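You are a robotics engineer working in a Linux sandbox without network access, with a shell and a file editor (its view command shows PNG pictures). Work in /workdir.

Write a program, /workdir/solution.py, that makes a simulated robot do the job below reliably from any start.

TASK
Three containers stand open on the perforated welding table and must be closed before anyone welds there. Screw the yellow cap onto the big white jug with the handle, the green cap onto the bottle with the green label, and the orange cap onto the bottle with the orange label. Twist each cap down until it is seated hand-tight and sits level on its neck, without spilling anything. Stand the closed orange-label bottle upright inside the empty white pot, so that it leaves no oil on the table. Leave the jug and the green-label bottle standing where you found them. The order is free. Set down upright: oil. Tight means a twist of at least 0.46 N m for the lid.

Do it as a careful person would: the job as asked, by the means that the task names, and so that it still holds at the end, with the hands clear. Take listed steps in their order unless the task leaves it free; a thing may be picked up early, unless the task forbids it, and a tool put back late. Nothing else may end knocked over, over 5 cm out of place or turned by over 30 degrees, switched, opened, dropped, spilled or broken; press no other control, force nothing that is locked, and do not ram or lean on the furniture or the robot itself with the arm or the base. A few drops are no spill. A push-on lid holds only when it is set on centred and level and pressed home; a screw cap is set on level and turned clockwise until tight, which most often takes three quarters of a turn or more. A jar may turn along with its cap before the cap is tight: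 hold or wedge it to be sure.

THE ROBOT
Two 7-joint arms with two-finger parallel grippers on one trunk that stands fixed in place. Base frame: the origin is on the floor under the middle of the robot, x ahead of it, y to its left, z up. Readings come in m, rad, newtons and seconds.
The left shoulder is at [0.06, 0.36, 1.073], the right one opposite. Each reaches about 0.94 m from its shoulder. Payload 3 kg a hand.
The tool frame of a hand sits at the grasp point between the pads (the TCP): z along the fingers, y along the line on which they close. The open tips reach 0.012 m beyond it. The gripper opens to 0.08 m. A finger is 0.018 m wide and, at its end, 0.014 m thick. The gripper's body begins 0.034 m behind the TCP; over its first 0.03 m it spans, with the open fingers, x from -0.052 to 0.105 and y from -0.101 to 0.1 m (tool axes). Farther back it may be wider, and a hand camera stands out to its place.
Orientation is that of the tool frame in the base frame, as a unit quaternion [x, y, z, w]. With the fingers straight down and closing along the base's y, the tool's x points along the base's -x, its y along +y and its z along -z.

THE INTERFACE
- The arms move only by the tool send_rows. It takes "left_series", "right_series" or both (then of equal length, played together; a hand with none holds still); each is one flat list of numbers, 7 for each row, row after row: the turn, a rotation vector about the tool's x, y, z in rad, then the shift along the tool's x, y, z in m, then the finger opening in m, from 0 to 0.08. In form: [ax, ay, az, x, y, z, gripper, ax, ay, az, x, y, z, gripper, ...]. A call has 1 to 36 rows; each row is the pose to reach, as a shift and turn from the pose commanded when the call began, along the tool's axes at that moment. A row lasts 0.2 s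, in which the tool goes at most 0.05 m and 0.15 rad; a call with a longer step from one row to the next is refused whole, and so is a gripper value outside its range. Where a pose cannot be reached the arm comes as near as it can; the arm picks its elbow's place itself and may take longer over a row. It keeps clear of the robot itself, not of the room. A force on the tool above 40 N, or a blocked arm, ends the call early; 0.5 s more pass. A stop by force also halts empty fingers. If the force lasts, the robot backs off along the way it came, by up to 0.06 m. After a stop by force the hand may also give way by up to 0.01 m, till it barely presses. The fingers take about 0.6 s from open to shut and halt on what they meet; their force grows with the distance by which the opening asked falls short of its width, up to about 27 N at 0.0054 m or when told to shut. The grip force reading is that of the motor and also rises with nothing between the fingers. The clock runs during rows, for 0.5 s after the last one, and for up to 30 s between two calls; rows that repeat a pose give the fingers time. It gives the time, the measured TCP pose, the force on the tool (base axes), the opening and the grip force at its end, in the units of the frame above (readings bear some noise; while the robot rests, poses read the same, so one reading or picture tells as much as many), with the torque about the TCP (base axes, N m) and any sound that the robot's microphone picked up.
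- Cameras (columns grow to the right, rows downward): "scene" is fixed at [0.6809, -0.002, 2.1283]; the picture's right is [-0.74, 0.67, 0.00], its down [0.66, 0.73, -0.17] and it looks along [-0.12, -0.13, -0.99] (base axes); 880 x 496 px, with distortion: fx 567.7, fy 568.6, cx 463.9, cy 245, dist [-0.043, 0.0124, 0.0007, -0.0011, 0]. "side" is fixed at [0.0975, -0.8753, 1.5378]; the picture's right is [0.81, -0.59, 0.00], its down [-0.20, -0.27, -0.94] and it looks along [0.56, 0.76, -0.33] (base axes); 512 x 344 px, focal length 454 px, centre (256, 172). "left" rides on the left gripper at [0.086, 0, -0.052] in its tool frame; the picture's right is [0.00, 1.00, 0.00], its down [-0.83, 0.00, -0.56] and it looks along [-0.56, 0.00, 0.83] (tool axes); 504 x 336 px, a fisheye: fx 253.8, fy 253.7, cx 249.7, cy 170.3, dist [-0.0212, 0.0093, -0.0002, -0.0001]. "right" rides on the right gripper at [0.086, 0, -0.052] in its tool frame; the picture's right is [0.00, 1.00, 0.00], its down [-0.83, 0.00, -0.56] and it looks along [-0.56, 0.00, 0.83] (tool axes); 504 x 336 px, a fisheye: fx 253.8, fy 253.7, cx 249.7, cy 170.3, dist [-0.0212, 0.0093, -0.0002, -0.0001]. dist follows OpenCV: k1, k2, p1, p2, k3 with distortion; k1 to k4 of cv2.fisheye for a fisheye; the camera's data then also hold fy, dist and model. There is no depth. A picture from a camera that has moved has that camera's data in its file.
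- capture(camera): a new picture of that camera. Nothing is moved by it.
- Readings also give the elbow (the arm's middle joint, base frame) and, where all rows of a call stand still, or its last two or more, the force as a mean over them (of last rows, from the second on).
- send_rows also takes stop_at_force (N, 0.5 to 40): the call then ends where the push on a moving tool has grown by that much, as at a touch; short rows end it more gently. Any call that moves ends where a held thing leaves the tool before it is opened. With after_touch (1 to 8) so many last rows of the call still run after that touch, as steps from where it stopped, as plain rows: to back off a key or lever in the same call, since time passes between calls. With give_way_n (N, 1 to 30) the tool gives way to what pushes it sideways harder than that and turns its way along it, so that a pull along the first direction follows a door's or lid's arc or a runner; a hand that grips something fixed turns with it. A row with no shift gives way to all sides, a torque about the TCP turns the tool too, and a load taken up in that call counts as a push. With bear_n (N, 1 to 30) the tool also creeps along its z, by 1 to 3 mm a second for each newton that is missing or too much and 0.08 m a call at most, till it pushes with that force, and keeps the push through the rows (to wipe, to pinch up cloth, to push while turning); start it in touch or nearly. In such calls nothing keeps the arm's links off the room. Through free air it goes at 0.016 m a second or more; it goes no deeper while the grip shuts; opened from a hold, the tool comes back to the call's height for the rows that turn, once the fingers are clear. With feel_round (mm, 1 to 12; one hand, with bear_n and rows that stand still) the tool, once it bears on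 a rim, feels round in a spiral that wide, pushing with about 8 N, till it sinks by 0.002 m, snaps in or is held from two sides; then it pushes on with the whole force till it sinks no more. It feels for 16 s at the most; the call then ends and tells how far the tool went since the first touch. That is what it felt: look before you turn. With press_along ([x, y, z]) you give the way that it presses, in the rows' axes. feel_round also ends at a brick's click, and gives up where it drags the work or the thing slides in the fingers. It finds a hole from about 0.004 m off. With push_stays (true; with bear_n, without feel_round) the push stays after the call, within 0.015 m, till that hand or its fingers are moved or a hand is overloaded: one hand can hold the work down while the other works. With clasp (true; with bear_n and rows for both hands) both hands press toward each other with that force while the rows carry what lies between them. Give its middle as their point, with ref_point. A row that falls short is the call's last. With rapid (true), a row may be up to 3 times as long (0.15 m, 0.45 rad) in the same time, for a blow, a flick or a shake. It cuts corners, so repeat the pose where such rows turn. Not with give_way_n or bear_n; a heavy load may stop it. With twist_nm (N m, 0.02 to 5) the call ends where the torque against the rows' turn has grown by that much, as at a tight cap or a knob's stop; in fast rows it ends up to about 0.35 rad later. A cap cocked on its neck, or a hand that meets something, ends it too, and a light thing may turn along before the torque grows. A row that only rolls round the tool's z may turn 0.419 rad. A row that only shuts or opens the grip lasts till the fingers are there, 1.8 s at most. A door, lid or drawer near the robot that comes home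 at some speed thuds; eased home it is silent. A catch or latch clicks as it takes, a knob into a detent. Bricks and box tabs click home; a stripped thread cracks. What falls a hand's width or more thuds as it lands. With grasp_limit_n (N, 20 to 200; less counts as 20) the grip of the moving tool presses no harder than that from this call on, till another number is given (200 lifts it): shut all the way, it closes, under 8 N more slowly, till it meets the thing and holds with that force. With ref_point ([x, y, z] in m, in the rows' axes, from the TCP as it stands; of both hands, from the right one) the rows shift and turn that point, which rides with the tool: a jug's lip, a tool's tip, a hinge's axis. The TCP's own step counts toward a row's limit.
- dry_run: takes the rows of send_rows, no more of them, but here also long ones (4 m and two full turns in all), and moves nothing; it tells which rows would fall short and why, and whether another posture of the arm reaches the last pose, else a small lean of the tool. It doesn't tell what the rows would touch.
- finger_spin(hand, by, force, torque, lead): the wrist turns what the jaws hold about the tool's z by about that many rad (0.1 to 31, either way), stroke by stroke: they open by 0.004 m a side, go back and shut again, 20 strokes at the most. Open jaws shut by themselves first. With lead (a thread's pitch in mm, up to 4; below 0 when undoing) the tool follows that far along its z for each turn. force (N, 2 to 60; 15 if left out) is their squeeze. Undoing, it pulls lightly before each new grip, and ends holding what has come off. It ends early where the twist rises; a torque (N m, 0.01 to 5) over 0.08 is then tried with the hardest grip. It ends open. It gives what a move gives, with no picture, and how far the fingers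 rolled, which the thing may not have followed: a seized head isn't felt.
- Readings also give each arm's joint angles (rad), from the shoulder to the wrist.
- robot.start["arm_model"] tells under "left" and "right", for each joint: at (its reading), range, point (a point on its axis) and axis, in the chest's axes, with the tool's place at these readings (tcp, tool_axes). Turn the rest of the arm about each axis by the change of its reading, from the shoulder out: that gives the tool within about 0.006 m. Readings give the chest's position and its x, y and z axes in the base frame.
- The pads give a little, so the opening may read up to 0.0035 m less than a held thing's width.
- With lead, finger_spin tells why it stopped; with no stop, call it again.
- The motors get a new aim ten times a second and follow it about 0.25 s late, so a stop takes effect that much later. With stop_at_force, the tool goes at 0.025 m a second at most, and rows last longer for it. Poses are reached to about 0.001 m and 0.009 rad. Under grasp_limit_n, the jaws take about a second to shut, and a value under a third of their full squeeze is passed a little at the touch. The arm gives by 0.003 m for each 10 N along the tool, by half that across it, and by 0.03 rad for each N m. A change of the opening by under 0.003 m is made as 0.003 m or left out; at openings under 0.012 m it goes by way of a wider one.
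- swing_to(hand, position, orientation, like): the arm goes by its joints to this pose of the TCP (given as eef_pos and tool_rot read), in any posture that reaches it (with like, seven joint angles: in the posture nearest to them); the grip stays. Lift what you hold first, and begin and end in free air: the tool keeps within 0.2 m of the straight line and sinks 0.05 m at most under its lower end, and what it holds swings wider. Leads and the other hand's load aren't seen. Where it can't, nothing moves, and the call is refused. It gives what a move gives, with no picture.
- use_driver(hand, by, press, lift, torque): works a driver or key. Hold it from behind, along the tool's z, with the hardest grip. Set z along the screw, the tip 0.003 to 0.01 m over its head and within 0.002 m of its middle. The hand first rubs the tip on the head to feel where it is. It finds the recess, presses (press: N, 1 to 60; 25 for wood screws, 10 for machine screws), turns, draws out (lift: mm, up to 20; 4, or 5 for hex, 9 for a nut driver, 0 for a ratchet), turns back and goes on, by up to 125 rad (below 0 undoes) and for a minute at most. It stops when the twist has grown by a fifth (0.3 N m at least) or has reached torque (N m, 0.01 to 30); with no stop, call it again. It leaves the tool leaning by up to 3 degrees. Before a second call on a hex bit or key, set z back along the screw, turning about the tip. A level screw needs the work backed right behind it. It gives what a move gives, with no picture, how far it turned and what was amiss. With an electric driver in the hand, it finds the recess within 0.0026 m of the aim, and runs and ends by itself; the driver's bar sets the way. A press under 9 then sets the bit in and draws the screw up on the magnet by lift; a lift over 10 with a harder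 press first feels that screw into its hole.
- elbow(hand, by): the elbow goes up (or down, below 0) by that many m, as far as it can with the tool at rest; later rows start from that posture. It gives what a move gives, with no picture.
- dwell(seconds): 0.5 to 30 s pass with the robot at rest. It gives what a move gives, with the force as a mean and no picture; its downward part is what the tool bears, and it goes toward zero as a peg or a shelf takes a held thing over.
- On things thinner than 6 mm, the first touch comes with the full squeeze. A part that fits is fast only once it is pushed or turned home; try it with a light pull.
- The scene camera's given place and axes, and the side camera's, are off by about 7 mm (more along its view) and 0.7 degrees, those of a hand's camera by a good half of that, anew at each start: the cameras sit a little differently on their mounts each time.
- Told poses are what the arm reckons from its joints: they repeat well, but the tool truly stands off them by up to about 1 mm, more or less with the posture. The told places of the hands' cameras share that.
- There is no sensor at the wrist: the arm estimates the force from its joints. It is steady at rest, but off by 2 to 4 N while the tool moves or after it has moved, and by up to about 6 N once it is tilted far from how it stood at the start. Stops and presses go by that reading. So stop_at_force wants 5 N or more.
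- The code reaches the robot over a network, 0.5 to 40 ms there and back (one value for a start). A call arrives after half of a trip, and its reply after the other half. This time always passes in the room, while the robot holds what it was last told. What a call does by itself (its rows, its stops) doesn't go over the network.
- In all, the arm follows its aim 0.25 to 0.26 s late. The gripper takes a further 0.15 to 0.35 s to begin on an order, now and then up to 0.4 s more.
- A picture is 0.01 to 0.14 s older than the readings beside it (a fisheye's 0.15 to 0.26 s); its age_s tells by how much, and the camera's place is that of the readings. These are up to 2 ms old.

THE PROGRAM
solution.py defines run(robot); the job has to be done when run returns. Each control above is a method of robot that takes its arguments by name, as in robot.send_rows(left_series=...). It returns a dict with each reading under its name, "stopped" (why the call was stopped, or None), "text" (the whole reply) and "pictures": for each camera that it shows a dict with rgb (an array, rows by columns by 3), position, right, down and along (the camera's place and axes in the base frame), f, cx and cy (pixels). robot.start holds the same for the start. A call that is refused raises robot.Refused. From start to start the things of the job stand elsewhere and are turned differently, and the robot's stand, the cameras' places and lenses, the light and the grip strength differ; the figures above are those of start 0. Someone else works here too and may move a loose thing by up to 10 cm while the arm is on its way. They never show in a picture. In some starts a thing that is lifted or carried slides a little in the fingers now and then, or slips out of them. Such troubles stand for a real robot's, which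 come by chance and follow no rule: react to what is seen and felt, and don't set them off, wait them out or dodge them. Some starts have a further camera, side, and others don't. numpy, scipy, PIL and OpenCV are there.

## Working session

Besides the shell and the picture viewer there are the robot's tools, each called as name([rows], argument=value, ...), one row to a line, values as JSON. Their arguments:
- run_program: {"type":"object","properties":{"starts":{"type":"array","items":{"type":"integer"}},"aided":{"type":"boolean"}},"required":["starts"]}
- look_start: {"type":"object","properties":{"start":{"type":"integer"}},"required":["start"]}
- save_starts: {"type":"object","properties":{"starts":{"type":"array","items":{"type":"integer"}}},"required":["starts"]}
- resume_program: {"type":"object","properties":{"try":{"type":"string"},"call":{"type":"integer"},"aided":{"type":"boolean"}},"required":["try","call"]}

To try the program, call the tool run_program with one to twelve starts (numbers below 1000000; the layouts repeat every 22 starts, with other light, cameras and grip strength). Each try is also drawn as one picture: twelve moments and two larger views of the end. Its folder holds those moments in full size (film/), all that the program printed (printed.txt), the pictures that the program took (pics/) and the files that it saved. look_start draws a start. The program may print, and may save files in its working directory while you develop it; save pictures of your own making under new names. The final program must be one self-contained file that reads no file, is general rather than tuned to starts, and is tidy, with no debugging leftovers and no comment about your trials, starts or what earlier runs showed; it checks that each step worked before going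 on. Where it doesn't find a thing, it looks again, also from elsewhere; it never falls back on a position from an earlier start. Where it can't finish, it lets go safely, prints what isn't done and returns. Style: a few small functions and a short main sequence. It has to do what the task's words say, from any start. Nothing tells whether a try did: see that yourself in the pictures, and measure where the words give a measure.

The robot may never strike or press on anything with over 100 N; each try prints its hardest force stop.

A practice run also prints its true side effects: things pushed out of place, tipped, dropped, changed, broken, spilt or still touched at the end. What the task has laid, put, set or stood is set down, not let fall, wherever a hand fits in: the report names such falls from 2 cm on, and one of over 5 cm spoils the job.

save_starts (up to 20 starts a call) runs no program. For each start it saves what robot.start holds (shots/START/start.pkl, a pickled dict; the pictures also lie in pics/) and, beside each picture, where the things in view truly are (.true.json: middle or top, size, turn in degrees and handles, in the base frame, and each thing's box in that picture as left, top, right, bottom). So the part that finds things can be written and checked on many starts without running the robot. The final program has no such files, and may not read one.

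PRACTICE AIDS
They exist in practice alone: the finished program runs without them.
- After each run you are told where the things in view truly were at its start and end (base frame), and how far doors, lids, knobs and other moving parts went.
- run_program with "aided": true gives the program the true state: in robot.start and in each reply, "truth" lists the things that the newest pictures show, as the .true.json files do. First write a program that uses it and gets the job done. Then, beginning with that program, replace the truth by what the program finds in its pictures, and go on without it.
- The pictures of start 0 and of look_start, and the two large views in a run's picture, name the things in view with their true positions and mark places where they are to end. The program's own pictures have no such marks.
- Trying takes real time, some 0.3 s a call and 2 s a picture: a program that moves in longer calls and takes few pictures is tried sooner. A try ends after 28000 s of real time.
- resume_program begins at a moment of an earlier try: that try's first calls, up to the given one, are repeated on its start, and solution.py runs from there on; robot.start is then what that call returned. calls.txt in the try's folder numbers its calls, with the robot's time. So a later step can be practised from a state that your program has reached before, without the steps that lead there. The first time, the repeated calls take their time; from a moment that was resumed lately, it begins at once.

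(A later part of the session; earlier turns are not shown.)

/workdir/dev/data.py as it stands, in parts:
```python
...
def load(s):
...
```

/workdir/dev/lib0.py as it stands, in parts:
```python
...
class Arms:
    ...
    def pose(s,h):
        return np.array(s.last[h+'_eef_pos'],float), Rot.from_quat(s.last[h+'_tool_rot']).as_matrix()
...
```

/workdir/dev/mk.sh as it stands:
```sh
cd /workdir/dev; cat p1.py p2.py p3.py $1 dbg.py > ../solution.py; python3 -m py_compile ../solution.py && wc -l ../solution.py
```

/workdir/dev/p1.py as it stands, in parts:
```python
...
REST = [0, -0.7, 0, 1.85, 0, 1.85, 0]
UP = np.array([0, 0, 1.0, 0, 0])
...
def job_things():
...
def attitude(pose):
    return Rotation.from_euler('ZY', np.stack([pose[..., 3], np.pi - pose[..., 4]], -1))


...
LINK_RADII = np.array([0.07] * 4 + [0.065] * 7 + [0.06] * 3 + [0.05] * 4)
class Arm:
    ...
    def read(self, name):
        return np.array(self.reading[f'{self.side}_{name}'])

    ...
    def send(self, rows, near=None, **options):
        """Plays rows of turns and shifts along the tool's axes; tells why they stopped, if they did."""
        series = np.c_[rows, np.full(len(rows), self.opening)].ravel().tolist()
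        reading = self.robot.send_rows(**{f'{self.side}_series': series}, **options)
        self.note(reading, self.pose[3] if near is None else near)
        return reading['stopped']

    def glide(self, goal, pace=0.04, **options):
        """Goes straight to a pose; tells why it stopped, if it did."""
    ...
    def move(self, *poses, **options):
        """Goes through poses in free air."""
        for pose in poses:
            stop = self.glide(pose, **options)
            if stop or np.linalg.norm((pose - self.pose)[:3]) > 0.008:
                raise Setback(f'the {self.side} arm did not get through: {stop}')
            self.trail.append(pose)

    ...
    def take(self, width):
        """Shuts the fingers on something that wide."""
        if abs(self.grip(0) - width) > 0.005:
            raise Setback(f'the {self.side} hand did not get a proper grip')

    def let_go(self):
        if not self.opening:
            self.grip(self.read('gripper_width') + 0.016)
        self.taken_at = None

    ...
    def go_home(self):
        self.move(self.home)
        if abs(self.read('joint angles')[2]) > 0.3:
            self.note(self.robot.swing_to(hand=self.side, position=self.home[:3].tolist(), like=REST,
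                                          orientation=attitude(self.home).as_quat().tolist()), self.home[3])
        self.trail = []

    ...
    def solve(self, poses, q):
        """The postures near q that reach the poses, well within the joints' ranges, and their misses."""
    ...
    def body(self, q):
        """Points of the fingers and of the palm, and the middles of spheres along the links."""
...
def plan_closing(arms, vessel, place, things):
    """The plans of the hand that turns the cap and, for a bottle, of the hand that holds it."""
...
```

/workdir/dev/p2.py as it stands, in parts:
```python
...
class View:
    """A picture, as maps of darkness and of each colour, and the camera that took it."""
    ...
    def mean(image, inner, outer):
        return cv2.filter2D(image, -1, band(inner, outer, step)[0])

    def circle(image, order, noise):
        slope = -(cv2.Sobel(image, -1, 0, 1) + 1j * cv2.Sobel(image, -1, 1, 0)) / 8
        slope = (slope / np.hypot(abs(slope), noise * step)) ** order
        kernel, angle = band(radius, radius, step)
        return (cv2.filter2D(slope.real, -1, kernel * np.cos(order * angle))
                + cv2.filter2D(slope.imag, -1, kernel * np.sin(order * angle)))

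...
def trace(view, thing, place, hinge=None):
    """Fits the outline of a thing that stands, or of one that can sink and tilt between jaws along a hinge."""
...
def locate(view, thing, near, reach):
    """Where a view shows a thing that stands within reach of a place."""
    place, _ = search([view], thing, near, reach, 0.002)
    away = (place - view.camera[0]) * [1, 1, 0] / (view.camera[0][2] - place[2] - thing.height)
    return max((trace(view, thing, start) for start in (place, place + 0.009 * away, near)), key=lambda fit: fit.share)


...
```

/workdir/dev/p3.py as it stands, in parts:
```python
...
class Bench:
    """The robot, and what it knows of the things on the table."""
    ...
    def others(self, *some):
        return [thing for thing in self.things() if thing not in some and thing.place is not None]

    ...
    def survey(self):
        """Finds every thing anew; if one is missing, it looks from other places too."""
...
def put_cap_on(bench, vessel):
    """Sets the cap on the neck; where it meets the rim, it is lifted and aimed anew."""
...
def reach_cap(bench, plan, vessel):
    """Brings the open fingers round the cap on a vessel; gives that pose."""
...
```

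View /workdir/runs/026_start77/film.png

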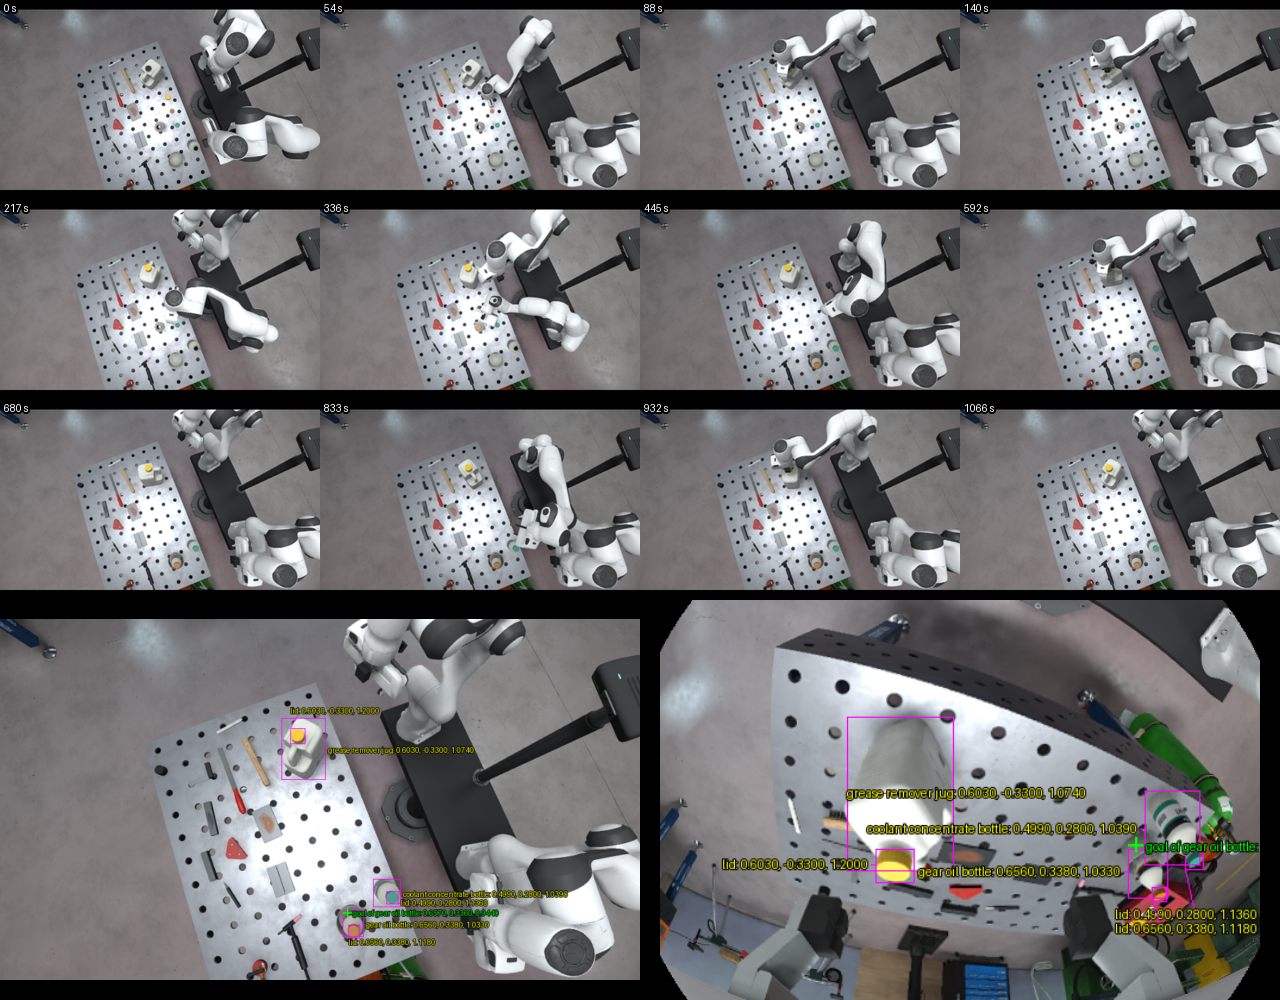

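```bash
cd /workdir/dev; cat ../runs/016_start10/printed.txt | cut -c1-220; echo; cat e11.py; cat ../runs/017_start10/printed.txt | cut -c1-220; echo; sed -n 1,200p e15.py | grep -n -i "bear\|push\|def " ; python3 rep.py '026_start77' fetch sight stop hold lowered inhand pre | cut -c1-200
```

```text
air 0 T 0.03+-0.02 F -0.3 z 1.2091 rel 0.0 b 105.0 [0.74, -0.508, 1.074] z [1.192, 1.214] 13 9 6 12 13 0 -1 -4 -6 4 6 0
free 8 T 0.07+-0.03 F 7.9 z 1.2084 rel 67.0 b 104.0 [0.74, -0.508, 1.074] z [1.192, 1.214] 10 10 6 7 -4 13 -5 7 13 17
free 16 T 0.08+-0.02 F 15.9 z 1.2073 rel 135.0 b 104.0 [0.74, -0.508, 1.074] z [1.191, 1.213] 5 9 13 4 3 14 2 6 6 14
free 0 T 0.06+-0.02 F -0.1 z 1.2103 rel 204.0 b 104.0 [0.74, -0.508, 1.074] z [1.19, 1.212] 7 -3 10 3 -2 9 11 4 10 -1
seat 0 T 0.04+-0.02 F -0.5 z 1.2096 rel 246.0 b 77.0 [0.741, -0.508, 1.074] z [1.19, 1.212] 4 0 -2 8 -2 10 10 2 2 6
plateau 0 T 0.08+-0.02 F -0.6 z 1.2099 rel 249.0 b 0.0 [0.741, -0.508, 1.074] z [1.19, 1.212] 10 26 18 15 13 -4 10 5 20 8 8 -9 8 5
plateau 10 T 0.16+-0.02 F 9.8 z 1.2095 rel 257.0 b -71.0 [0.74, -0.508, 1.074] z [1.19, 1.212] 31 17 6 12 9 21 16 11 31 32 10 11 17 15
plateau 20 T 0.30+-0.02 F 19.8 z 1.208 rel 269.0 b -134.0 [0.739, -0.507, 1.074] z [1.189, 1.211] 66 66 32 33 33 17 39 23 28 30 40 47 20 23
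plateau 25 T 0.44+-0.03 F 24.2 z 1.2054 rel 270.0 b 154.0 [0.738, -0.507, 1.074] z [1.189, 1.211] 45 34 62 39 45 69 45 43 46 44 33 32 24 43
plateau 30 T 0.50+-0.04 F 29.6 z 1.2053 rel 270.0 b 81.0 [0.74, -0.506, 1.074] z [1.189, 1.212] 62 39 44 58 50 59 63 34 39 37 58 56 70 29

def run(robot):
    r=robot.dwell(seconds=0.5)
    h='right'; z0=r[h+'_eef_pos'][2]
    def S(rows,g,**kw):
        return robot.send_rows(**{h+'_series':np.c_[rows,np.full(len(rows),g)].ravel().tolist()},**kw)
    def rel():
        T=robot.capture(camera=h)['truth']
        b=[t for t in T if t['name'].startswith('grease')][0]; l=[t for t in T if t['name']=='lid' and np.hypot(*(np.array(t['centre'])-b['centre'])[:2])<0.02][0]
        return f"rel {(b['yaw']-l['yaw']-195)%360} b {b['yaw']} {b['centre']} {l['centre']} z {l['foot_top_z']} {l['tilt']}"
    if r[h+'_gripper_width']<0.05:
        print(r[h+'_eef_pos'],rel())
        r=S(np.zeros((2,6)),0,bear_n=8,feel_round=3); print(r['stopped'],r['time_s'],r['text'][-420:],r[h+'_eef_pos'],r[h+'_contact_force'],rel())
        return
    def roll(a,pace,g,**kw):
        n=max(1,int(round(abs(a)/pace))); rows=np.zeros((n,6)); rows[:,2]=np.linspace(a/n,a,n); return S(rows,g,**kw)
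    q0=r[h+'_joint angles'][6]
    def back(a,push):
        S([[0,0,0,0,0,-0.0004*push]],0); S(np.zeros((1,6)),0.06); r=S([[0,0,0,0,0,-0.002]],0.06)
        r=roll(-a,0.33,0.06); r=S([[0,0,0,0,0,r[h+'_eef_pos'][2]-z0]],0.06); return S(np.zeros((1,6)),0)
    S(np.zeros((1,6)),0); S(np.zeros((12,6)),0,bear_n=8); roll(2.4,0.13,0,bear_n=8); print(rel()); back(2.4,8)
    r=roll(1.5,0.13,0); print(rel()); S(np.zeros((12,6)),0,bear_n=25)
    for i in range(9):
        r=roll(0.12,0.03,0,bear_n=25); print('slow',r[h+'_wrist_torque'][2],r[h+'_contact_force'],rel())
    back(2.58,25)
    for p,tws in ((0,(0.15,0.25,0.35)),(12,(0.3,0.4,0.5,0.6)),(25,(0.45,0.55,0.65,0.75,0.9))):
        for tw in tws:
            kw={'bear_n':p} if p else {}
            a=S(np.zeros((10 if p else 1,6)),0,**kw)
            r=roll(0.3,0.03,0,twist_nm=tw,**kw); d=r[h+'_joint angles'][6]-a[h+'_joint angles'][6]
            print(p,tw,'base',a[h+'_wrist_torque'][2],'end',r[h+'_wrist_torque'][2],'F',r[h+'_contact_force'][2],'turn %.2f'%d,bool(r['stopped']),r[h+'_eef_pos'][2])
            back(d,p)
    print(rel())
rel 137.0 b 105.0 [0.74, -0.508, 1.074] [0.74, -0.508, 1.202] z [1.191, 1.213] 0
rel 210.0 b 92.0 [0.742, -0.508, 1.074] [0.742, -0.508, 1.201] z [1.19, 1.212] 0
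slow 0.14 [6.4, -0.7, 25.6] rel 217.0 b 92.0 [0.741, -0.508, 1.074] [0.74, -0.508, 1.201] z [1.19, 1.213] 0
slow 0.09 [6.3, 0.8, 26.4] rel 224.0 b 92.0 [0.742, -0.508, 1.074] [0.741, -0.508, 1.201] z [1.19, 1.212] 0
slow 0.12 [7.6, -1.0, 24.6] rel 231.0 b 92.0 [0.741, -0.508, 1.074] [0.741, -0.508, 1.201] z [1.19, 1.212] 0
slow 0.01 [7.1, 0.3, 25.1] rel 237.0 b 92.0 [0.741, -0.508, 1.074] [0.74, -0.508, 1.201] z [1.19, 1.212] 0
slow 0.2 [7.9, 1.0, 24.8] rel 244.0 b 92.0 [0.741, -0.508, 1.074] [0.74, -0.508, 1.201] z [1.19, 1.212] 0
slow 0.3 [6.6, -4.0, 24.4] rel 247.0 b 88.0 [0.74, -0.51, 1.074] [0.74, -0.51, 1.201] z [1.19, 1.212] 0
slow 0.39 [-0.3, -3.1, 25.5] rel 252.0 b 86.0 [0.739, -0.512, 1.074] [0.739, -0.512, 1.201] z [1.19, 1.212] 0
slow 0.43 [0.6, -3.0, 22.7] rel 258.0 b 85.0 [0.738, -0.511, 1.074] [0.738, -0.511, 1.201] z [1.19, 1.212] 0
slow 0.56 [-1.1, -1.2, 23.6] rel 262.0 b 83.0 [0.739, -0.51, 1.074] [0.739, -0.51, 1.201] z [1.19, 1.212] 0
0 0.15 base 0.12 end 0.08 F -1.3 turn 0.29 False 1.2088
0 0.25 base 0.05 end 0.19 F -0.8 turn 0.28 False 1.2099
0 0.35 base 0.03 end 0.1 F 0.7 turn 0.29 False 1.2105
12 0.3 base -0.05 end 0.05 F 0.4 turn 0.01 True 1.21
12 0.4 base -0.04 end -0.05 F -0.4 turn 0.03 True 1.2101
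12 0.5 base -0.01 end 0.35 F 12.2 turn 0.28 False 1.2101
12 0.6 base 0.03 end 0.45 F 11.6 turn 0.28 False 1.2097
25 0.45 base 0.12 end 0.04 F 2.4 turn 0.06 True 1.2089
25 0.55 base -0.1 end 0.2 F 23.0 turn 0.29 False 1.2083
25 0.65 base -0.12 end 0.03 F 2.9 turn 0.02 True 1.209
25 0.75 base 0.1 end 0.06 F 1.5 turn 0.11 True 1.2085
25 0.9 base 0.15 end 0.3 F 24.0 turn 0.28 False 1.2098
rel 266.0 b -46.0 [0.738, -0.514, 1.074] [0.739, -0.513, 1.201] z [1.19, 1.212] 0

6:    def __init__(self, robot):
14:    def others(self, *some):
17:    def snap(self, cam, tag, arm=None):
35:    def survey(self):
48:    def sight(self, arm, thing):
56:    def inhand(self, arm, thing, tag):
63:def withdraw(arm):
77:def visit(bench, thing, goal, receiver):
98:def run(robot):
== 026_start77 Setback: the cap does not get tight | Setback: the right arm did not get through: None | Setback: the cap does not get tight | Setback: the right arm did not get through: None | Setback
  39 c29 p8 fetch yellowC {'arm': 'right', 'pose': [0.0, 0.0]}
  51 c33 p9 sight yellowC [ 0.8 -0.1] sh 0.90 sw -0.1
  61 c41 p10 sight jug [ 0.0 -0.5] sh 0.81 sw -0.0
  61 c41 p10 inhand yellowC [ 0.0 -1.1 -0.2] tilt 0.3 sh 0.81 sw 0.0
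  62 c43 p10 pre yellowC {'miss': [0.2477, 0.1788]}
  66 c45 p10 lowered yellowC high 0.0 [ 0.4 -0.0] [ 0.8 -0.4  1.6]
  77 c55 p11 sight jug [-0.6  2.7] sh 0.82 sw 0.0
 209 c182 p20 fetch orangeC {'arm': 'left', 'pose': [-30.0, 0.0]}
 220 c186 p21 sight orangeC [ 0.7 -0.5] sh 0.68 sw 0.0
 229 c194 p22 sight oil [ 0.8 -0.4] sh 0.88 sw 0.1
 229 c194 p22 inhand orangeC [ 0.3  0.5 -2.9] tilt -0.1 sh 0.62 sw -0.1
 230 c196 p22 pre orangeC {'miss': [-0.1939, -0.6723]}
 233 c198 p22 lowered orangeC high -0.1 [0.3 0.8] [ 0.5 -0.7  0.8]
 247 c207 p23 sight oil [-1.2  0.6] sh 0.90 sw 0.3
 258 c212 p23 hold oil {'arm': 'left', 'width': 0.0711, 'force': [1.3, -1.2, 0.9]}
 266 c217 p24 sight oil [-0.6  1.8] sh 0.80 sw 0.3
 351 c294 p24 fetch oil {'arm': 'left', 'pose': [-10.0, 0.0]}
 356 c298 p25 sight oil [-2.2  1.0] sh 0.76 sw 0.1
 374 c309 p26 lowered oil high -0.4 0 
 413 c341 p35 fetch greenC {'arm': 'left', 'pose': [-30.0, 0.0]}
 422 c345 p36 sight greenC [0.5 0.4] sh 0.68 sw 0.0
 432 c353 p37 sight cool [0.1 0.4] sh 0.86 sw 0.1
 432 c353 p37 inhand greenC [-0.1 -0.1 -2.4] tilt 2.0 sh 0.69 sw -0.2
 433 c355 p37 pre greenC {'miss': [-0.0926, 0.159]}
 436 c357 p37 lowered greenC high -0.1 [ 0.5 -0.1] [ 0.7 -0.9  1.4]
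 497 c399 p47 sight jug [-0.0  1.5] sh 0.83 sw -0.4
 689 c564 p66 sight jug [-0.1  1.3] sh 0.75 sw -0.3
 881 c728 p85 sight jug [-0.2  1.5] sh 0.84 sw -0.2
```

```bash
cd /workdir/dev; sed -n 360,376p ../runs/026_start77/calls.txt; cat > t20.py <<'EOF'
import pickle,sys
exec(open('p1.py').read())
np.set_printoptions(precision=2,suppress=True,linewidth=200)
D=pickle.load(open('../runs/026_start77/log.pkl','rb'))
class R: pass
r=R(); r.start=D['start']; arms=[Arm(r,'left'),Arm(r,'right')]
S=[e for e in D['events'] if e['tag']=='survey'][2]
jug,oil,cool,pot=job_things()
for t in (jug,oil,cool,pot): t.place=S['places'][t.name]
jug.yaw=S['yaw']
tw,ho=plan_closing(arms,cool,cool.place,[jug,oil,pot])
print(ho.arm.side,ho.path,ho.posture, ho.arm.model['range'].T)
a=ho.arm; q=a.solve(a.home[None],np.array([REST],float))[0]
P=np.r_[a.home[None],ho.path]
for i in range(3):
    for t in np.linspace(0,1,6)[1:]:
        q,m=a.solve((P[i]*(1-t)+P[i+1]*t)[None],q); print(q[0],m)
EOF
python3 t20.py; python3 rep.py '026*' pre lowered stop | grep -v "^==" | cut -c1-150 | awk '{printf "%s\n",$0}' | grep -v pre | head -80
```

```text
360 439.1 s send_rows
361 439.8 s send_rows
362 440.9 s send_rows
363 442.4 s send_rows
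364 445.4 s send_rows
365 447.1 s send_rows
366 448.1 s dwell
367 448.8 s send_rows
368 449.8 s dwell
369 453.9 s send_rows
370 453.9 s capture
371 455.0 s dwell
372 455.0 s capture
373 457.3 s send_rows
374 458.3 s dwell
375 458.3 s capture
376 460.9 s send_rows
right [[ 0.49  0.28  1.29  3.14 -0.77]
 [ 0.49  0.28  1.21  3.14 -1.57]
 [ 0.49  0.28  1.04  3.14 -1.57]] [ 0.98  0.69  0.29  1.58 -1.94  1.39 -0.9 ] [[-2.86 -1.73 -2.86  0.1  -2.86 -0.58 -3.65]
 [ 2.86  1.73  2.86  3.04  2.86  3.12  2.08]]
[ 0.3  -0.44  0.1   1.7   0.01  1.93 -0.51] [0.]
[ 0.45 -0.13  0.26  1.45 -0.14  1.99 -0.81] [0.]
[ 0.61  0.21  0.44  1.14 -0.48  2.01 -1.14] [0.]
[ 0.78  0.47  0.54  0.93 -0.85  1.87 -1.54] [0.]
[ 0.84  0.64  0.57  0.85 -1.06  1.47 -1.9 ] [0.]
[ 0.8   0.54  0.53  1.1  -1.18  1.33 -1.74] [0.]
[ 0.82  0.49  0.48  1.26 -1.33  1.26 -1.59] [0.]
[ 0.85  0.46  0.43  1.37 -1.5   1.23 -1.44] [0.]
[ 0.89  0.46  0.38  1.45 -1.67  1.25 -1.29] [0.]
[ 0.94  0.48  0.33  1.51 -1.84  1.32 -1.16] [0.]
[ 0.95  0.51  0.32  1.54 -1.86  1.33 -1.1 ] [0.]
[ 0.95  0.55  0.31  1.56 -1.88  1.35 -1.04] [0.]
[ 0.96  0.59  0.3   1.57 -1.9   1.36 -0.99] [0.]
[ 0.97  0.64  0.3   1.58 -1.92  1.38 -0.94] [0.]
[ 0.98  0.69  0.29  1.58 -1.94  1.39 -0.9 ] [0.]
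  62 c44 p10 lowered yellowC high 0.5 [-0.2 -0.5] [-1.9  1.8 -0.1]
 234 c195 p21 lowered oil high -0.3 0 
 263 c217 p23 lowered orangeC high 0.3 [ 0.0 -0.5] [-1.3  1.6  1.0]
 402 c328 p27 lowered oil high 0.7 0 
 471 c377 p38 lowered greenC high 9.3 [ 0.3 -0.1] [-0.7  0.0  0.2]
 478 c385 p39 lowered greenC high -0.3 [0.1 0.2] [ 1.4 -0.2  2.2]
 111 c76 p19 lowered orangeC high 0.2 [-0.1 -0.1] [-1.5 -4.0  0.5]
 255 c187 p23 lowered oil high -1.0 0 
 322 c234 p34 lowered greenC high -0.4 [-0.1 -0.3] [-0.2  1.9  1.8]
 499 c373 p47 lowered yellowC high -0.2 [-0.7  0.1] [-7.4  0.1  0.7]
  67 c45 p10 lowered yellowC high 0.2 [0.2 0.3] [0.7 1.3 1.9]
 236 c195 p21 lowered oil high -0.9 0 
 264 c217 p23 lowered orangeC high 0.7 [ 0.2 -0.0] [2.3 0.9 1.1]
 403 c328 p27 lowered oil high -0.1 0 
 472 c377 p38 lowered greenC high 0.6 [-0.4  0.6] [ 0.4 -0.1  1.0]
  62 c44 p10 lowered yellowC high 0.1 [-0.5 -0.5] [-2.9 -2.3  1.1]
 235 c199 p22 lowered orangeC high 0.2 [-0.2  0.2] [-0.2 -1.9  0.5]
 370 c310 p26 lowered oil high -1.3 0 
 433 c357 p37 lowered greenC high 9.7 [ 0.2 -0.1] [-0.2 -1.3  2.8]
 441 c365 p38 lowered greenC high 0.4 [-0.0 -0.0] [-0.3 -1.6  1.0]
  62 c44 p10 lowered yellowC high 0.1 [-0.1  0.2] [-1.4  1.2 -2.1]
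 234 c199 p22 lowered orangeC high -0.6 [ 0.6 -0.5] [1.5 2.4 0.4]
 370 c310 p26 lowered oil high -0.1 0 
 438 c359 p37 lowered greenC high 9.8 [-0.5 -0.4] [ 0.4 -0.2  3.8]
 445 c367 p38 lowered greenC high 10.1 [ 0.4 -0.4] [-0.5  1.2  2.5]
 452 c375 p39 lowered greenC high 10.5 [ 0.6 -0.8] [ 0.4 -0.4  2.0]
 459 c383 p40 lowered greenC high 0.8 [0.4 0.4] [-1.6  0.3  3.5]
  67 c45 p10 lowered yellowC high 0.1 [0.7 0.3] [0.3 0.9 1.2]
 241 c195 p21 lowered oil high -2.5 0 
 271 c217 p23 lowered orangeC high 0.2 [0.1 0.9] [-0.8  1.0  1.3]
 413 c331 p27 lowered oil high -1.9 0 
 474 c378 p38 lowered greenC high 0.5 [0.6 0.4] [ 0.0 -0.7  2.0]
  63 c44 p10 lowered yellowC high 0.6 [0.1 0.6] [-2.0  1.0 -1.2]
 232 c198 p22 lowered orangeC high 0.7 [ 0.1 -0.3] [-1.9  0.1  0.1]
 370 c309 p26 lowered oil high 0.6 0 
 430 c353 p36 lowered cool high 0.5 0 
 458 c375 p38 lowered greenC high -0.2 [-0.7  0.2] [-1.9  0.5  0.9]
 590 c484 p41 lowered cool high 0.6 0 
 687 c567 p51 stop  {'why': 'stopped in row 1 (right hand): the force on the tool passed its limit at 40 N (the readings are from after the stop); the
  64 c44 p10 lowered yellowC high 0.5 [ 0.0 -0.3] [-0.1 -0.2  1.3]
 207 c164 p22 lowered orangeC high 0.0 [0.0 0.0] [ 0.9 -0.1 -0.2]
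 347 c276 p26 lowered oil high 0.2 0 
 411 c324 p37 lowered greenC high 0.3 [-0.5 -0.2] [2.0 0.3 2.2]
  64 c45 p10 lowered yellowC high 0.4 [0.1 0.3] [-0.7  0.4  0.9]
 207 c169 p22 lowered orangeC high 0.3 [ 0.5 -0.3] [-1.1  1.4  0.3]
 346 c280 p26 lowered oil high 0.0 0 
 403 c323 p36 lowered cool high -1.1 0 
 430 c345 p38 lowered greenC high 10.0 [0.1 0.2] [ 0.1 -0.6  1.8]
 437 c353 p39 lowered greenC high 0.6 [-0.0 -0.1] [ 1.1 -2.0  0.7]
 570 c463 p42 lowered cool high -1.6 0 
  67 c45 p10 lowered yellowC high 0.3 [0.3 1.0] [ 0.9  2.8 -0.4]
 234 c195 p21 lowered oil high 0.1 0 
 263 c217 p23 lowered orangeC high 1.0 [-0.2 -1.4] [0.4 0.3 1.3]
 410 c328 p27 lowered oil high 1.2 0 
 472 c372 p37 lowered cool high 1.4 0 
 502 c394 p39 lowered greenC high -0.0 [ 0.1 -0.6] [ 0.9 -0.5 -0.8]
 639 c503 p42 lowered cool high -0.3 0 
  65 c45 p10 lowered yellowC high 0.5 [-0.4  0.1] [-3.3  0.7  0.8]
 236 c195 p21 lowered oil high 0.3 0 
 263 c217 p23 lowered orangeC high 8.9 [ 0.2 -0.0] [ 1.7 -1.0 -0.1]
 270 c225 p24 lowered orangeC high 0.1 [0.3 0.2] [ 0.6 -2.6  1.4]
 410 c337 p28 lowered oil high -0.5 0 
 476 c385 p39 lowered greenC high -0.1 [-0.9 -0.5] [ 0.0 -2.5  0.5]
  66 c45 p10 lowered yellowC high 0.0 [ 0.4 -0.0] [ 0.8 -0.4  1.6]
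 233 c198 p22 lowered orangeC high -0.1 [0.3 0.8] [ 0.5 -0.7  0.8]
 374 c309 p26 lowered oil high -0.4 0 
 436 c357 p37 lowered greenC high -0.1 [ 0.5 -0.1] [ 0.7 -0.9  1.4]
```

```bash
cd /workdir/dev; cat > e20.py <<'EOF'

def experiment(robot):
    import time
    bench = Bench(robot)
    for arm in bench.arms: arm.go_home()
    J = [t for t in robot.start['truth'] if t['name'].startswith('grease')][0]['centre']
    k = {629: 0, 604: 1, 551: 2, 689: 3, 740: 4, 608: 5}[round(J[0] * 1000)]
    if k == 5:
        arm = bench.arms[1]
        def dry(path):
            P = np.r_[arm.pose[None], path]
            poses = np.concatenate([np.linspace(a, b, 7)[1:] for a, b in zip(P, P[1:])])
            back = Rotation.from_quat(arm.read('tool_rot')).inv()
            rows = np.c_[(back * attitude(poses)).as_rotvec(), back.apply(poses[:, :3] - arm.pose[:3]), np.full(len(poses), 0.08)]
            t0 = time.time(); r = robot.dry_run(right_series=rows.ravel().tolist()); print('DRY', round(time.time() - t0, 1), {a: b for a, b in r.items() if a != 'pictures'})
        path = np.array([[0.49, 0.28, 1.29, 3.14, -0.77], [0.49, 0.28, 1.21, 3.14, -1.57], [0.49, 0.28, 1.04, 3.14, -1.57]])
        dry(path)
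        bench.arms[0].move(np.array([0.25, 0.6, 1.45, 0.3, 0.1]))
        dry(path)
        bench.arms[0].go_home()
        arm.glide(path[0]); print(arm.pose, arm.reading['text'][-500:])
        return
    bench.survey()
    jug = bench.jug
    put_cap_on(bench, jug)
    plan = plan_closing(bench.arms, jug, jug.place, bench.others(jug))[0]
    arm = plan.arm; pose = reach_cap(bench, plan, jug)
    y0 = [t for t in robot.start['truth'] if t['name'].startswith('grease')][0]['yaw']
    def rel():
        T = robot.capture(camera=arm.side)['truth']; PICS.pop()
        b = [t for t in T if t['name'].startswith('grease')][0]; l = [t for t in T if t['name'] == 'lid' and np.hypot(*(np.array(t['centre']) - b['centre'])[:2]) < 0.02][0]
        return '%.0f/%.0f' % ((b['yaw'] - l['yaw'] - y0 - 90) % 360, (b['yaw'] - y0 + 180) % 360 - 180)
    def step(a, n, push):
        stop = arm.send([[0, 0, a * (i + 1) / n, 0, 0, 0] for i in range(n)], **({'bear_n': push} if push else {}))
        if stop: print('STOP', stop[:70])
        return arm.read('wrist_torque')[2]
    def regrip(push):
        arm.send([[0, 0, 0, 0, 0, -0.0004 * push]]); arm.let_go(); arm.glide(pose + 0.002 * UP); arm.glide(pose); arm.take(jug.width)
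    V = [(30, .12, 1), (30, .12, 4), (30, .05, 1), (25, .12, 4), (30, .25, 2)]
    idle = np.mean([step(0.12, 1, 0) for _ in range(8)]); print('k', k, 'idle %.2f' % idle, 'grip', arm.read('grasp_force'))
    arm.glide(pose + 0.002 * UP); arm.glide(pose); arm.take(jug.width)
    arm.send(np.zeros((12, 6)), bear_n=10); step(2.5, 20, 10); print(rel()); regrip(10)
    arm.send(np.zeros((12, 6)), bear_n=30); step(1.3, 10, 30); print(rel())
    p, a, n = V[k]
    print(V[k], ' '.join('%.0f(%s)' % (100 * step(a, n, p), rel()) for _ in range(int(1.3 / a))))
    for j in (1, 2):
        regrip(p); p, a, n = V[(k + j) % 5]
        arm.send(np.zeros((12, 6)), bear_n=p)
        T = [step(a, n, p) for _ in range(10)]
        print((p, a, n), 'mean %.2f' % np.mean(T), ' '.join('%.0f' % (100 * t) for t in T), arm.read('contact_force'), rel())
EOF
sh mk.sh e20.py
```

```text
1000 ../solution.py
```

run_program(starts=[66,68,69,74,76,77], aided=true)

```text
start 66: the program ran to its end; ended at 163 s after 134 calls; force stops 0; side effects: jug with cap/cap is still touched; picture: runs/027_start66/film.png
truly, at the start (base frame, m): grease remover jug middle [0.629, -0.417, 1.074], turned 46.0 degrees; coolant concentrate bottle middle [0.649, -0.023, 1.039], turned -102.0 degrees; gear oil bottle middle [0.766, -0.036, 1.029], turned -153.0 degrees; drip pot top [0.667, 0.196, 0.944], turned -113.0 degrees
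truly, at the end (base frame, m): grease remover jug middle [0.629, -0.416, 1.074], turned -58.0 degrees; coolant concentrate bottle middle [0.649, -0.023, 1.039], turned -102.0 degrees; gear oil bottle middle [0.766, -0.036, 1.029], turned -153.0 degrees; drip pot top [0.667, 0.196, 0.944], turned -113.0 degrees; lid middle [0.629, -0.416, 1.2], turned -105.0 degrees; steel wire brush middle [0.804, -0.483, 0.959], turned -82.0 degrees; steel plate middle [0.846, -0.228, 0.944], turned -86.0 degrees; hand file middle [0.928, -0.453, 0.949], turned -87.0 degrees; lid middle [0.55, -0.12, 0.948], turned -90.0 degrees; soapstone marker middle [0.866, -0.688, 0.942], turned -80.0 degrees
k 0 idle 0.10 grip 0.1
142/-2
216/-2
(30, 0.12, 1) 12(222/-2) 13(229/-2) 15(236/-2) 14(243/-2) 40(250/-2) 46(256/-2) 57(263/-2) 42(266/-6) 65(270/-8) 35(271/-15)
(30, 0.12, 4) mean 0.62 78 40 92 42 71 56 71 57 43 66 [-4.4  2.2 29.6] 270/-82
(30, 0.05, 1) mean 0.62 68 81 66 38 80 58 47 71 60 48 [-2.   0.7 31.8] 271/-104
t 162.8 cpu 7

start 68: the program ran to its end; ended at 169 s after 135 calls; force stops 0; side effects: jug with cap/cap is still touched; picture: runs/027_start68/film.png
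truly, at the start (base frame, m): grease remover jug middle [0.604, -0.509, 1.074], turned -176.0 degrees; coolant concentrate bottle middle [0.648, -0.05, 1.039], turned 144.0 degrees; gear oil bottle middle [0.715, -0.214, 1.029], turned -180.0 degrees; drip pot top [0.622, 0.135, 0.944], turned 173.0 degrees
truly, at the end (base frame, m): grease remover jug middle [0.606, -0.507, 1.074], turned 80.0 degrees; coolant concentrate bottle middle [0.648, -0.05, 1.039], turned 144.0 degrees; gear oil bottle middle [0.715, -0.214, 1.029], turned -180.0 degrees; drip pot top [0.622, 0.135, 0.944], turned 173.0 degrees; lid middle [0.606, -0.507, 1.2], turned -104.0 degrees; steel wire brush middle [0.804, -0.533, 0.959], turned -82.0 degrees; hand file middle [0.928, -0.503, 0.949], turned -87.0 degrees; steel plate middle [0.846, -0.278, 0.944], turned -86.0 degrees; lid middle [0.55, -0.17, 0.948], turned -90.0 degrees; soapstone marker middle [0.866, -0.738, 0.942], turned -80.0 degrees
k 1 idle -0.09 grip 0.0
143/0
217/0
(30, 0.12, 4) 3(224/0) -6(231/0) 4(237/0) 1(244/0) 33(251/0) 37(257/0) 45(264/0) 32(267/-4) 37(268/-9) 5(270/-14)
(30, 0.05, 1) mean 0.39 58 34 22 45 32 58 12 30 62 42 [ 2.9 -0.8 29.2] 269/-40
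(25, 0.12, 4) mean 0.43 62 43 46 37 41 26 50 40 35 50 [ 0.3 -1.4 25.2] 270/-104
t 169.3 cpu 7

start 69: the program ran to its end; ended at 179 s after 174 calls; force stops 0; side effects: jug with cap/cap is still touched; picture: runs/027_start69/film.png
truly, at the start (base frame, m): grease remover jug middle [0.551, -0.526, 1.074], turned -159.0 degrees; coolant concentrate bottle middle [0.715, 0.039, 1.039], turned -14.0 degrees; gear oil bottle middle [0.608, -0.081, 1.029], turned -165.0 degrees; drip pot top [0.495, 0.138, 0.944], turned 138.0 degrees; drip pot middle [0.495, 0.138, 0.975], turned 138.0 degrees; lid middle [0.5, 0.0, 0.948], turned -90.0 degrees
truly, at the end (base frame, m): grease remover jug middle [0.551, -0.527, 1.074], turned -26.0 degrees; coolant concentrate bottle middle [0.715, 0.039, 1.039], turned -14.0 degrees; gear oil bottle middle [0.608, -0.081, 1.029], turned -165.0 degrees; drip pot top [0.495, 0.138, 0.944], turned 138.0 degrees; lid middle [0.551, -0.527, 1.2], turned 133.0 degrees; steel wire brush middle [0.754, -0.483, 0.959], turned -82.0 degrees; soapstone marker middle [0.816, -0.688, 0.942], turned -80.0 degrees; hand file middle [0.878, -0.453, 0.949], turned -87.0 degrees
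k 2 idle -0.02 grip 0.1
143/0
218/0
(30, 0.05, 1) -2(221/0) 6(224/0) 5(227/0) -2(230/0) 2(232/0) 2(235/0) 1(238/0) -2(241/0) 2(244/0) 15(246/-1) 30(247/-2) 23(250/-2) 31(253/-2) 39(256/-2) 36(258/-2) 52(261/-2) 49(264/-2) 69(266/-2) 59(269/-2) 51(271/-3) 47(271/-6) 19(270/-10) 23(271/-12) 34(270/-15) 25(270/-18) 34(271/-20)
(25, 0.12, 4) mean 0.44 56 28 59 38 68 58 32 56 21 24 [-1.  -0.6 23.3] 270/-86
(30, 0.25, 2) mean 0.33 40 37 30 42 35 36 32 34 20 19 [ 1.3 -4.8 29.1] 270/133
t 178.7 cpu 7

start 74: the program ran to its end; ended at 166 s after 136 calls; force stops 0; side effects: jug with cap/cap is still touched; picture: runs/027_start74/film.png
truly, at the start (base frame, m): grease remover jug middle [0.689, -0.389, 1.074], turned 92.0 degrees; coolant concentrate bottle middle [0.733, 0.168, 1.039], turned -34.0 degrees; gear oil bottle middle [0.662, -0.169, 1.029], turned -3.0 degrees; drip pot top [0.584, 0.372, 0.944], turned -99.0 degrees
truly, at the end (base frame, m): grease remover jug middle [0.689, -0.39, 1.074], turned -119.0 degrees; coolant concentrate bottle middle [0.733, 0.168, 1.039], turned -34.0 degrees; gear oil bottle middle [0.662, -0.169, 1.029], turned -3.0 degrees; drip pot top [0.584, 0.372, 0.944], turned -99.0 degrees; lid middle [0.689, -0.39, 1.2], turned 149.0 degrees; steel wire brush middle [0.804, -0.383, 0.959], turned -82.0 degrees; hand file middle [0.928, -0.354, 0.949], turned -87.0 degrees; soapstone marker middle [0.865, -0.588, 0.942], turned -80.0 degrees; steel plate middle [0.846, -0.128, 0.944], turned -86.0 degrees; try square middle [1.051, -0.428, 0.946], turned -90.0 degrees
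k 3 idle -0.04 grip 0.1
142/0
217/0
(25, 0.12, 4) -3(224/0) 1(231/0) 4(238/0) 4(244/0) 22(251/0) 39(258/0) 60(264/0) 25(270/-1) 53(270/-7) 58(270/-14)
(30, 0.25, 2) mean 0.28 31 51 23 14 26 32 30 8 28 39 [-2.3 -0.5 30.3] 270/-151
(30, 0.12, 1) mean 0.37 26 19 36 20 51 39 29 60 38 48 [ 2.   2.3 31.3] 270/149
t 166.1 cpu 7

start 76: the program ran to its end; ended at 157 s after 125 calls; force stops 0; side effects: jug with cap/cap is still touched; picture: runs/027_start76/film.png
truly, at the start (base frame, m): grease remover jug middle [0.74, -0.508, 1.074], turned 105.0 degrees; coolant concentrate bottle middle [0.647, 0.233, 1.039], turned 167.0 degrees; gear oil bottle middle [0.811, 0.012, 1.029], turned -176.0 degrees; drip pot top [0.811, 0.217, 0.944], turned -89.0 degrees
truly, at the end (base frame, m): grease remover jug middle [0.738, -0.507, 1.074], turned -47.0 degrees; coolant concentrate bottle middle [0.647, 0.233, 1.039], turned 167.0 degrees; gear oil bottle middle [0.811, 0.012, 1.029], turned -176.0 degrees; drip pot top [0.811, 0.217, 0.944], turned -89.0 degrees; lid middle [0.738, -0.507, 1.2], turned -149.0 degrees; steel wire brush middle [0.904, -0.433, 0.959], turned -82.0 degrees; soapstone marker middle [0.965, -0.638, 0.942], turned -80.0 degrees; hand file middle [1.028, -0.404, 0.949], turned -87.0 degrees
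k 4 idle -0.15 grip 0.0
141/0
215/0
(30, 0.25, 2) -20(229/0) 6(243/0) 35(254/-3) 11(258/-14) 49(266/-19)
(30, 0.12, 1) mean 0.32 39 31 42 26 27 33 31 54 23 16 [-5.3  0.9 30.8] 268/-86
(30, 0.12, 4) mean 0.44 45 55 59 57 28 39 13 32 41 69 [-4.7  0.5 30.7] 267/-152
t 156.9 cpu 7

start 77: the program ran to its end; ended at 13 s after 8 calls; force stops 0; side effects: none; picture: runs/027_start77/film.png
truly, at the start (base frame, m): grease remover jug middle [0.608, -0.332, 1.074], turned 32.0 degrees; coolant concentrate bottle middle [0.498, 0.28, 1.039], turned -106.0 degrees; gear oil bottle middle [0.683, 0.061, 1.029], turned 78.0 degrees; drip pot top [0.657, 0.336, 0.944], turned -143.0 degrees
truly, at the end (base frame, m): grease remover jug middle [0.608, -0.332, 1.074], turned 32.0 degrees; coolant concentrate bottle middle [0.498, 0.28, 1.039], turned -106.0 degrees; gear oil bottle middle [0.683, 0.061, 1.029], turned 78.0 degrees; drip pot top [0.657, 0.336, 0.944], turned -143.0 degrees; lid middle [0.55, 0.1, 0.948], turned -90.0 degrees; lid middle [0.55, -0.02, 0.948], turned -90.0 degrees; drip pot middle [0.657, 0.336, 0.975], turned -143.0 degrees
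DRY 1.6 {'stopped': None, 'text': 'right hand would fall short: row 5, 6, 7, 8, 9, 10, 11, 12, 13, 14, 15, 16, 17, 18 (row 5: the arm would meet the other arm; short by 0.047 m and 0.227 rad; another posture of the arm reaches the last pose)', 'right hand would fall short': 'row 5, 6, 7, 8, 9, 10, 11, 12, 13, 14, 15, 16, 17, 18 (row 5: the arm would meet the other arm; short by 0.047 m and 0.227 rad; another posture of the arm reaches the last pose)', 'truth': [{'name': 'grease remover jug', 'centre': [0.608, -0.332, 1.074], 'size': [0.17, 0.118, 0.268], 'yaw': 32.0, 'tilt': 0, 'foot_top_z': [0.94, 1.208], 'handles': [[0.667, -0.295, 1.111]]}, {'name': 'coolant concentrate bottle', 'centre': [0.498, 0.28, 1.039], 'size': [0.08, 0.08, 0.198], 'yaw': -106.0, 'tilt': 0, 'foot_top_z': [0.94, 1.138]}, {'name': 'gear oil bottle', 'centre': [0.683, 0.061, 1.029], 'size': [0.072, 0.072, 0.178], 'yaw': 78.0, 'tilt': 0, 'foot_top_z': [0.94, 1.118]}, {'name': 'drip pot', 'top': [0.657, 0.336, 0.944], 'size': [0.072, 0.072], 'yaw': -143.0}]}
DRY 0.6 {'stopped': None, 'text': 'every row is in reach', 'every row is in reach': '', 'truth': [{'name': 'grease remover jug', 'centre': [0.608, -0.332, 1.074], 'size': [0.17, 0.118, 0.268], 'yaw': 32.0, 'tilt': 0, 'foot_top_z': [0.94, 1.208], 'handles': [[0.667, -0.295, 1.111]]}, {'name': 'coolant concentrate bottle', 'centre': [0.498, 0.28, 1.039], 'size': [0.08, 0.08, 0.198], 'yaw': -106.0, 'tilt': 0, 'foot_top_z': [0.94, 1.138]}, {'name': 'gear oil bottle', 'centre': [0.683, 0.061, 1.029], 'size': [0.072, 0.072, 0.178], 'yaw': 78.0, 'tilt': 0, 'foot_top_z': [0.94, 1.118]}, {'name': 'drip pot', 'top': [0.657, 0.336, 0.944], 'size': [0.072, 0.072], 'yaw': -143.0}]}
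[ 0.4587      0.1349      1.3158      2.47394912 -0.56542783] 0.23, 0.01]
right_gripper_width: 0.08
right_grasp_force: 0.0
right_joint angles: [1.073, 0.394, 0.019, 0.97, -0.586, 1.841, -1.525]
right_elbow: [0.1529, -0.1862, 1.333]
right hand out of reach, approached as far as the arm can: row 6 (row 6: the arm would meet the other arm; short by 0.013 m and 0.052 rad)
right joints allow a turn about the tool's z of: [0.349, -2.094]
chest position: [-0.0003, -0.0001, 1.073]
chest axes: [[1.0, 0.0001, 0.0001], [-0.0001, 1.0, 0.0001], [-0.0001, -0.0001, 1.0]]
t 12.9 cpu 0
```

```bash
cd /workdir/dev; cat > lg.py <<'EOF'
import pickle,glob,sys,os
exec(open('/workdir/dev/p1.py').read()+open('/workdir/dev/p2.py').read())
np.set_printoptions(precision=3,suppress=True,linewidth=200)
def load(f): return pickle.load(open(f+'/log.pkl','rb'))
def rgb(P): return cv2.imdecode(P['pic']['jpg'],1)
def view(D,i):
    P=D['pics'][i]; S=[e for e in D['events'] if e['tag']=='survey']; m=([e for e in S if e['pic']<=i] or S)[-1]['mounts']
    return View(dict(P['pic'],rgb=rgb(P)),m[P['cam']].copy())
def montage(ims,name,cols=3):
    h=max(i.shape[0] for i in ims); w=max(i.shape[1] for i in ims); M=np.zeros((h*((len(ims)+cols-1)//cols),w*cols,3),np.uint8)
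    for k,i in enumerate(ims): M[k//cols*h:k//cols*h+i.shape[0],k%cols*w:k%cols*w+i.shape[1]]=i
    cv2.imwrite(name,M[...,::-1])
class R: pass
def arms_of(D):
    r=R(); r.start=D['start']; return [Arm(r,'left'),Arm(r,'right')]
EOF
cat > t21.py <<'EOF'
exec(open('lg.py').read())
ims=[]
for f in sorted(glob.glob('../runs/026*')):
    D=load(f); pot=job_things()[3]
    for e in D['events']:
        if e['tag']=='overpot':
            v=view(D,e['pic']); pot.place=e['was']
            tr=[t for t in D['start']['truth'] if t['name']=='drip pot'][0]; tr=np.array(tr.get('top',tr.get('centre')))
            fit=locate(v,pot,pot.place,0.02); im=rgb(D['pics'][e['pic']]).copy()
            for p in trace.last: cv2.circle(im,tuple(int(x) for x in p),1,(255,0,0),-1)
            ims.append(im)
            fake=[locate(v,pot,pot.place+[0.06*np.cos(a),0.06*np.sin(a),0],0.02).share for a in range(6)]
            print(f[-2:],(pot.place-tr)[:2]*1000,(fit.place-tr)[:2]*1000,'%.2f'%fit.share,np.round(fake,2))
montage(ims[:9],'m1.png')
L,Rr=arms_of(D)
ql=L.solve(L.home[None],np.array([REST],float))[0]; qr=np.array([[1.073,0.394,0.019,0.97,-0.586,1.841,-1.525]])
fl,pl,ll=L.body(ql); fr,pr,lr=Rr.body(qr)
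d=lambda a,b:np.linalg.norm(a[0][:,None]-b[0],axis=-1)
print('links',(d(ll,lr)-LINK_RADII-LINK_RADII[:,None]).min(),'palmL-linkR',(d(pl,lr)-LINK_RADII).min(),'palmR-linkL',(d(pr,ll)-LINK_RADII).min(),'palm-palm',d(pl,pr).min(),'finger-link',(d(fl,lr)-LINK_RADII).min(), 'finger-palm',d(fl,pr).min())
EOF
python3 t21.py
```

```text
66 [-1.235  0.436] [12.577 11.268] 0.29 [0.33 0.37 0.28 0.   0.   0.23]
67 [-2.902  1.547] [-3.214  1.318] 0.34 [0.44 0.32 0.28 0.   0.27 0.38]
68 [-1.138  1.559] [-0.596 -0.29 ] 0.43 [0.42 0.35 0.41 0.31 0.31 0.22]
69 [0.649 1.097] [-0.001  1.503] 0.61 [0.46 0.34 0.32 0.35 0.42 0.37]
70 [-0.797 -1.84 ] [ 0.232 -1.974] 0.54 [0.41 0.41 0.45 0.3  0.31 0.29]
71 [-0.793  0.778] [0.496 0.414] 0.48 [0.37 0.36 0.29 0.31 0.47 0.37]
72 [-0.18   1.174] [-5.608  4.081] 0.30 [0.48 0.37 0.3  0.18 0.23 0.31]
73 [-0.641 -0.409] [-0.609 -0.205] 0.54 [0.34 0.42 0.37 0.39 0.37 0.34]
74 [-0.683 -0.402] [-1.923  0.29 ] 0.32 [0.36 0.36 0.23 0.13 0.35 0.32]
75 [-2.428  2.533] [ 15.971 -14.154] 0.26 [0.26 0.   0.   0.   0.29 0.34]
76 [-1.182 -0.185] [-7.017  0.975] 0.32 [0.37 0.36 0.19 0.19 0.31 0.38]
77 [-1.123 -1.423] [ 0.101 -1.048] 0.53 [0.49 0.41 0.4  0.44 0.37 0.35]
links 0.026665831262913636 palmL-linkR -0.02526118357936287 palmR-linkL 0.14420997942265407 palm-palm 0.06786920085488125 finger-link 0.04153686048568975 finger-palm 0.08338400118755378
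```

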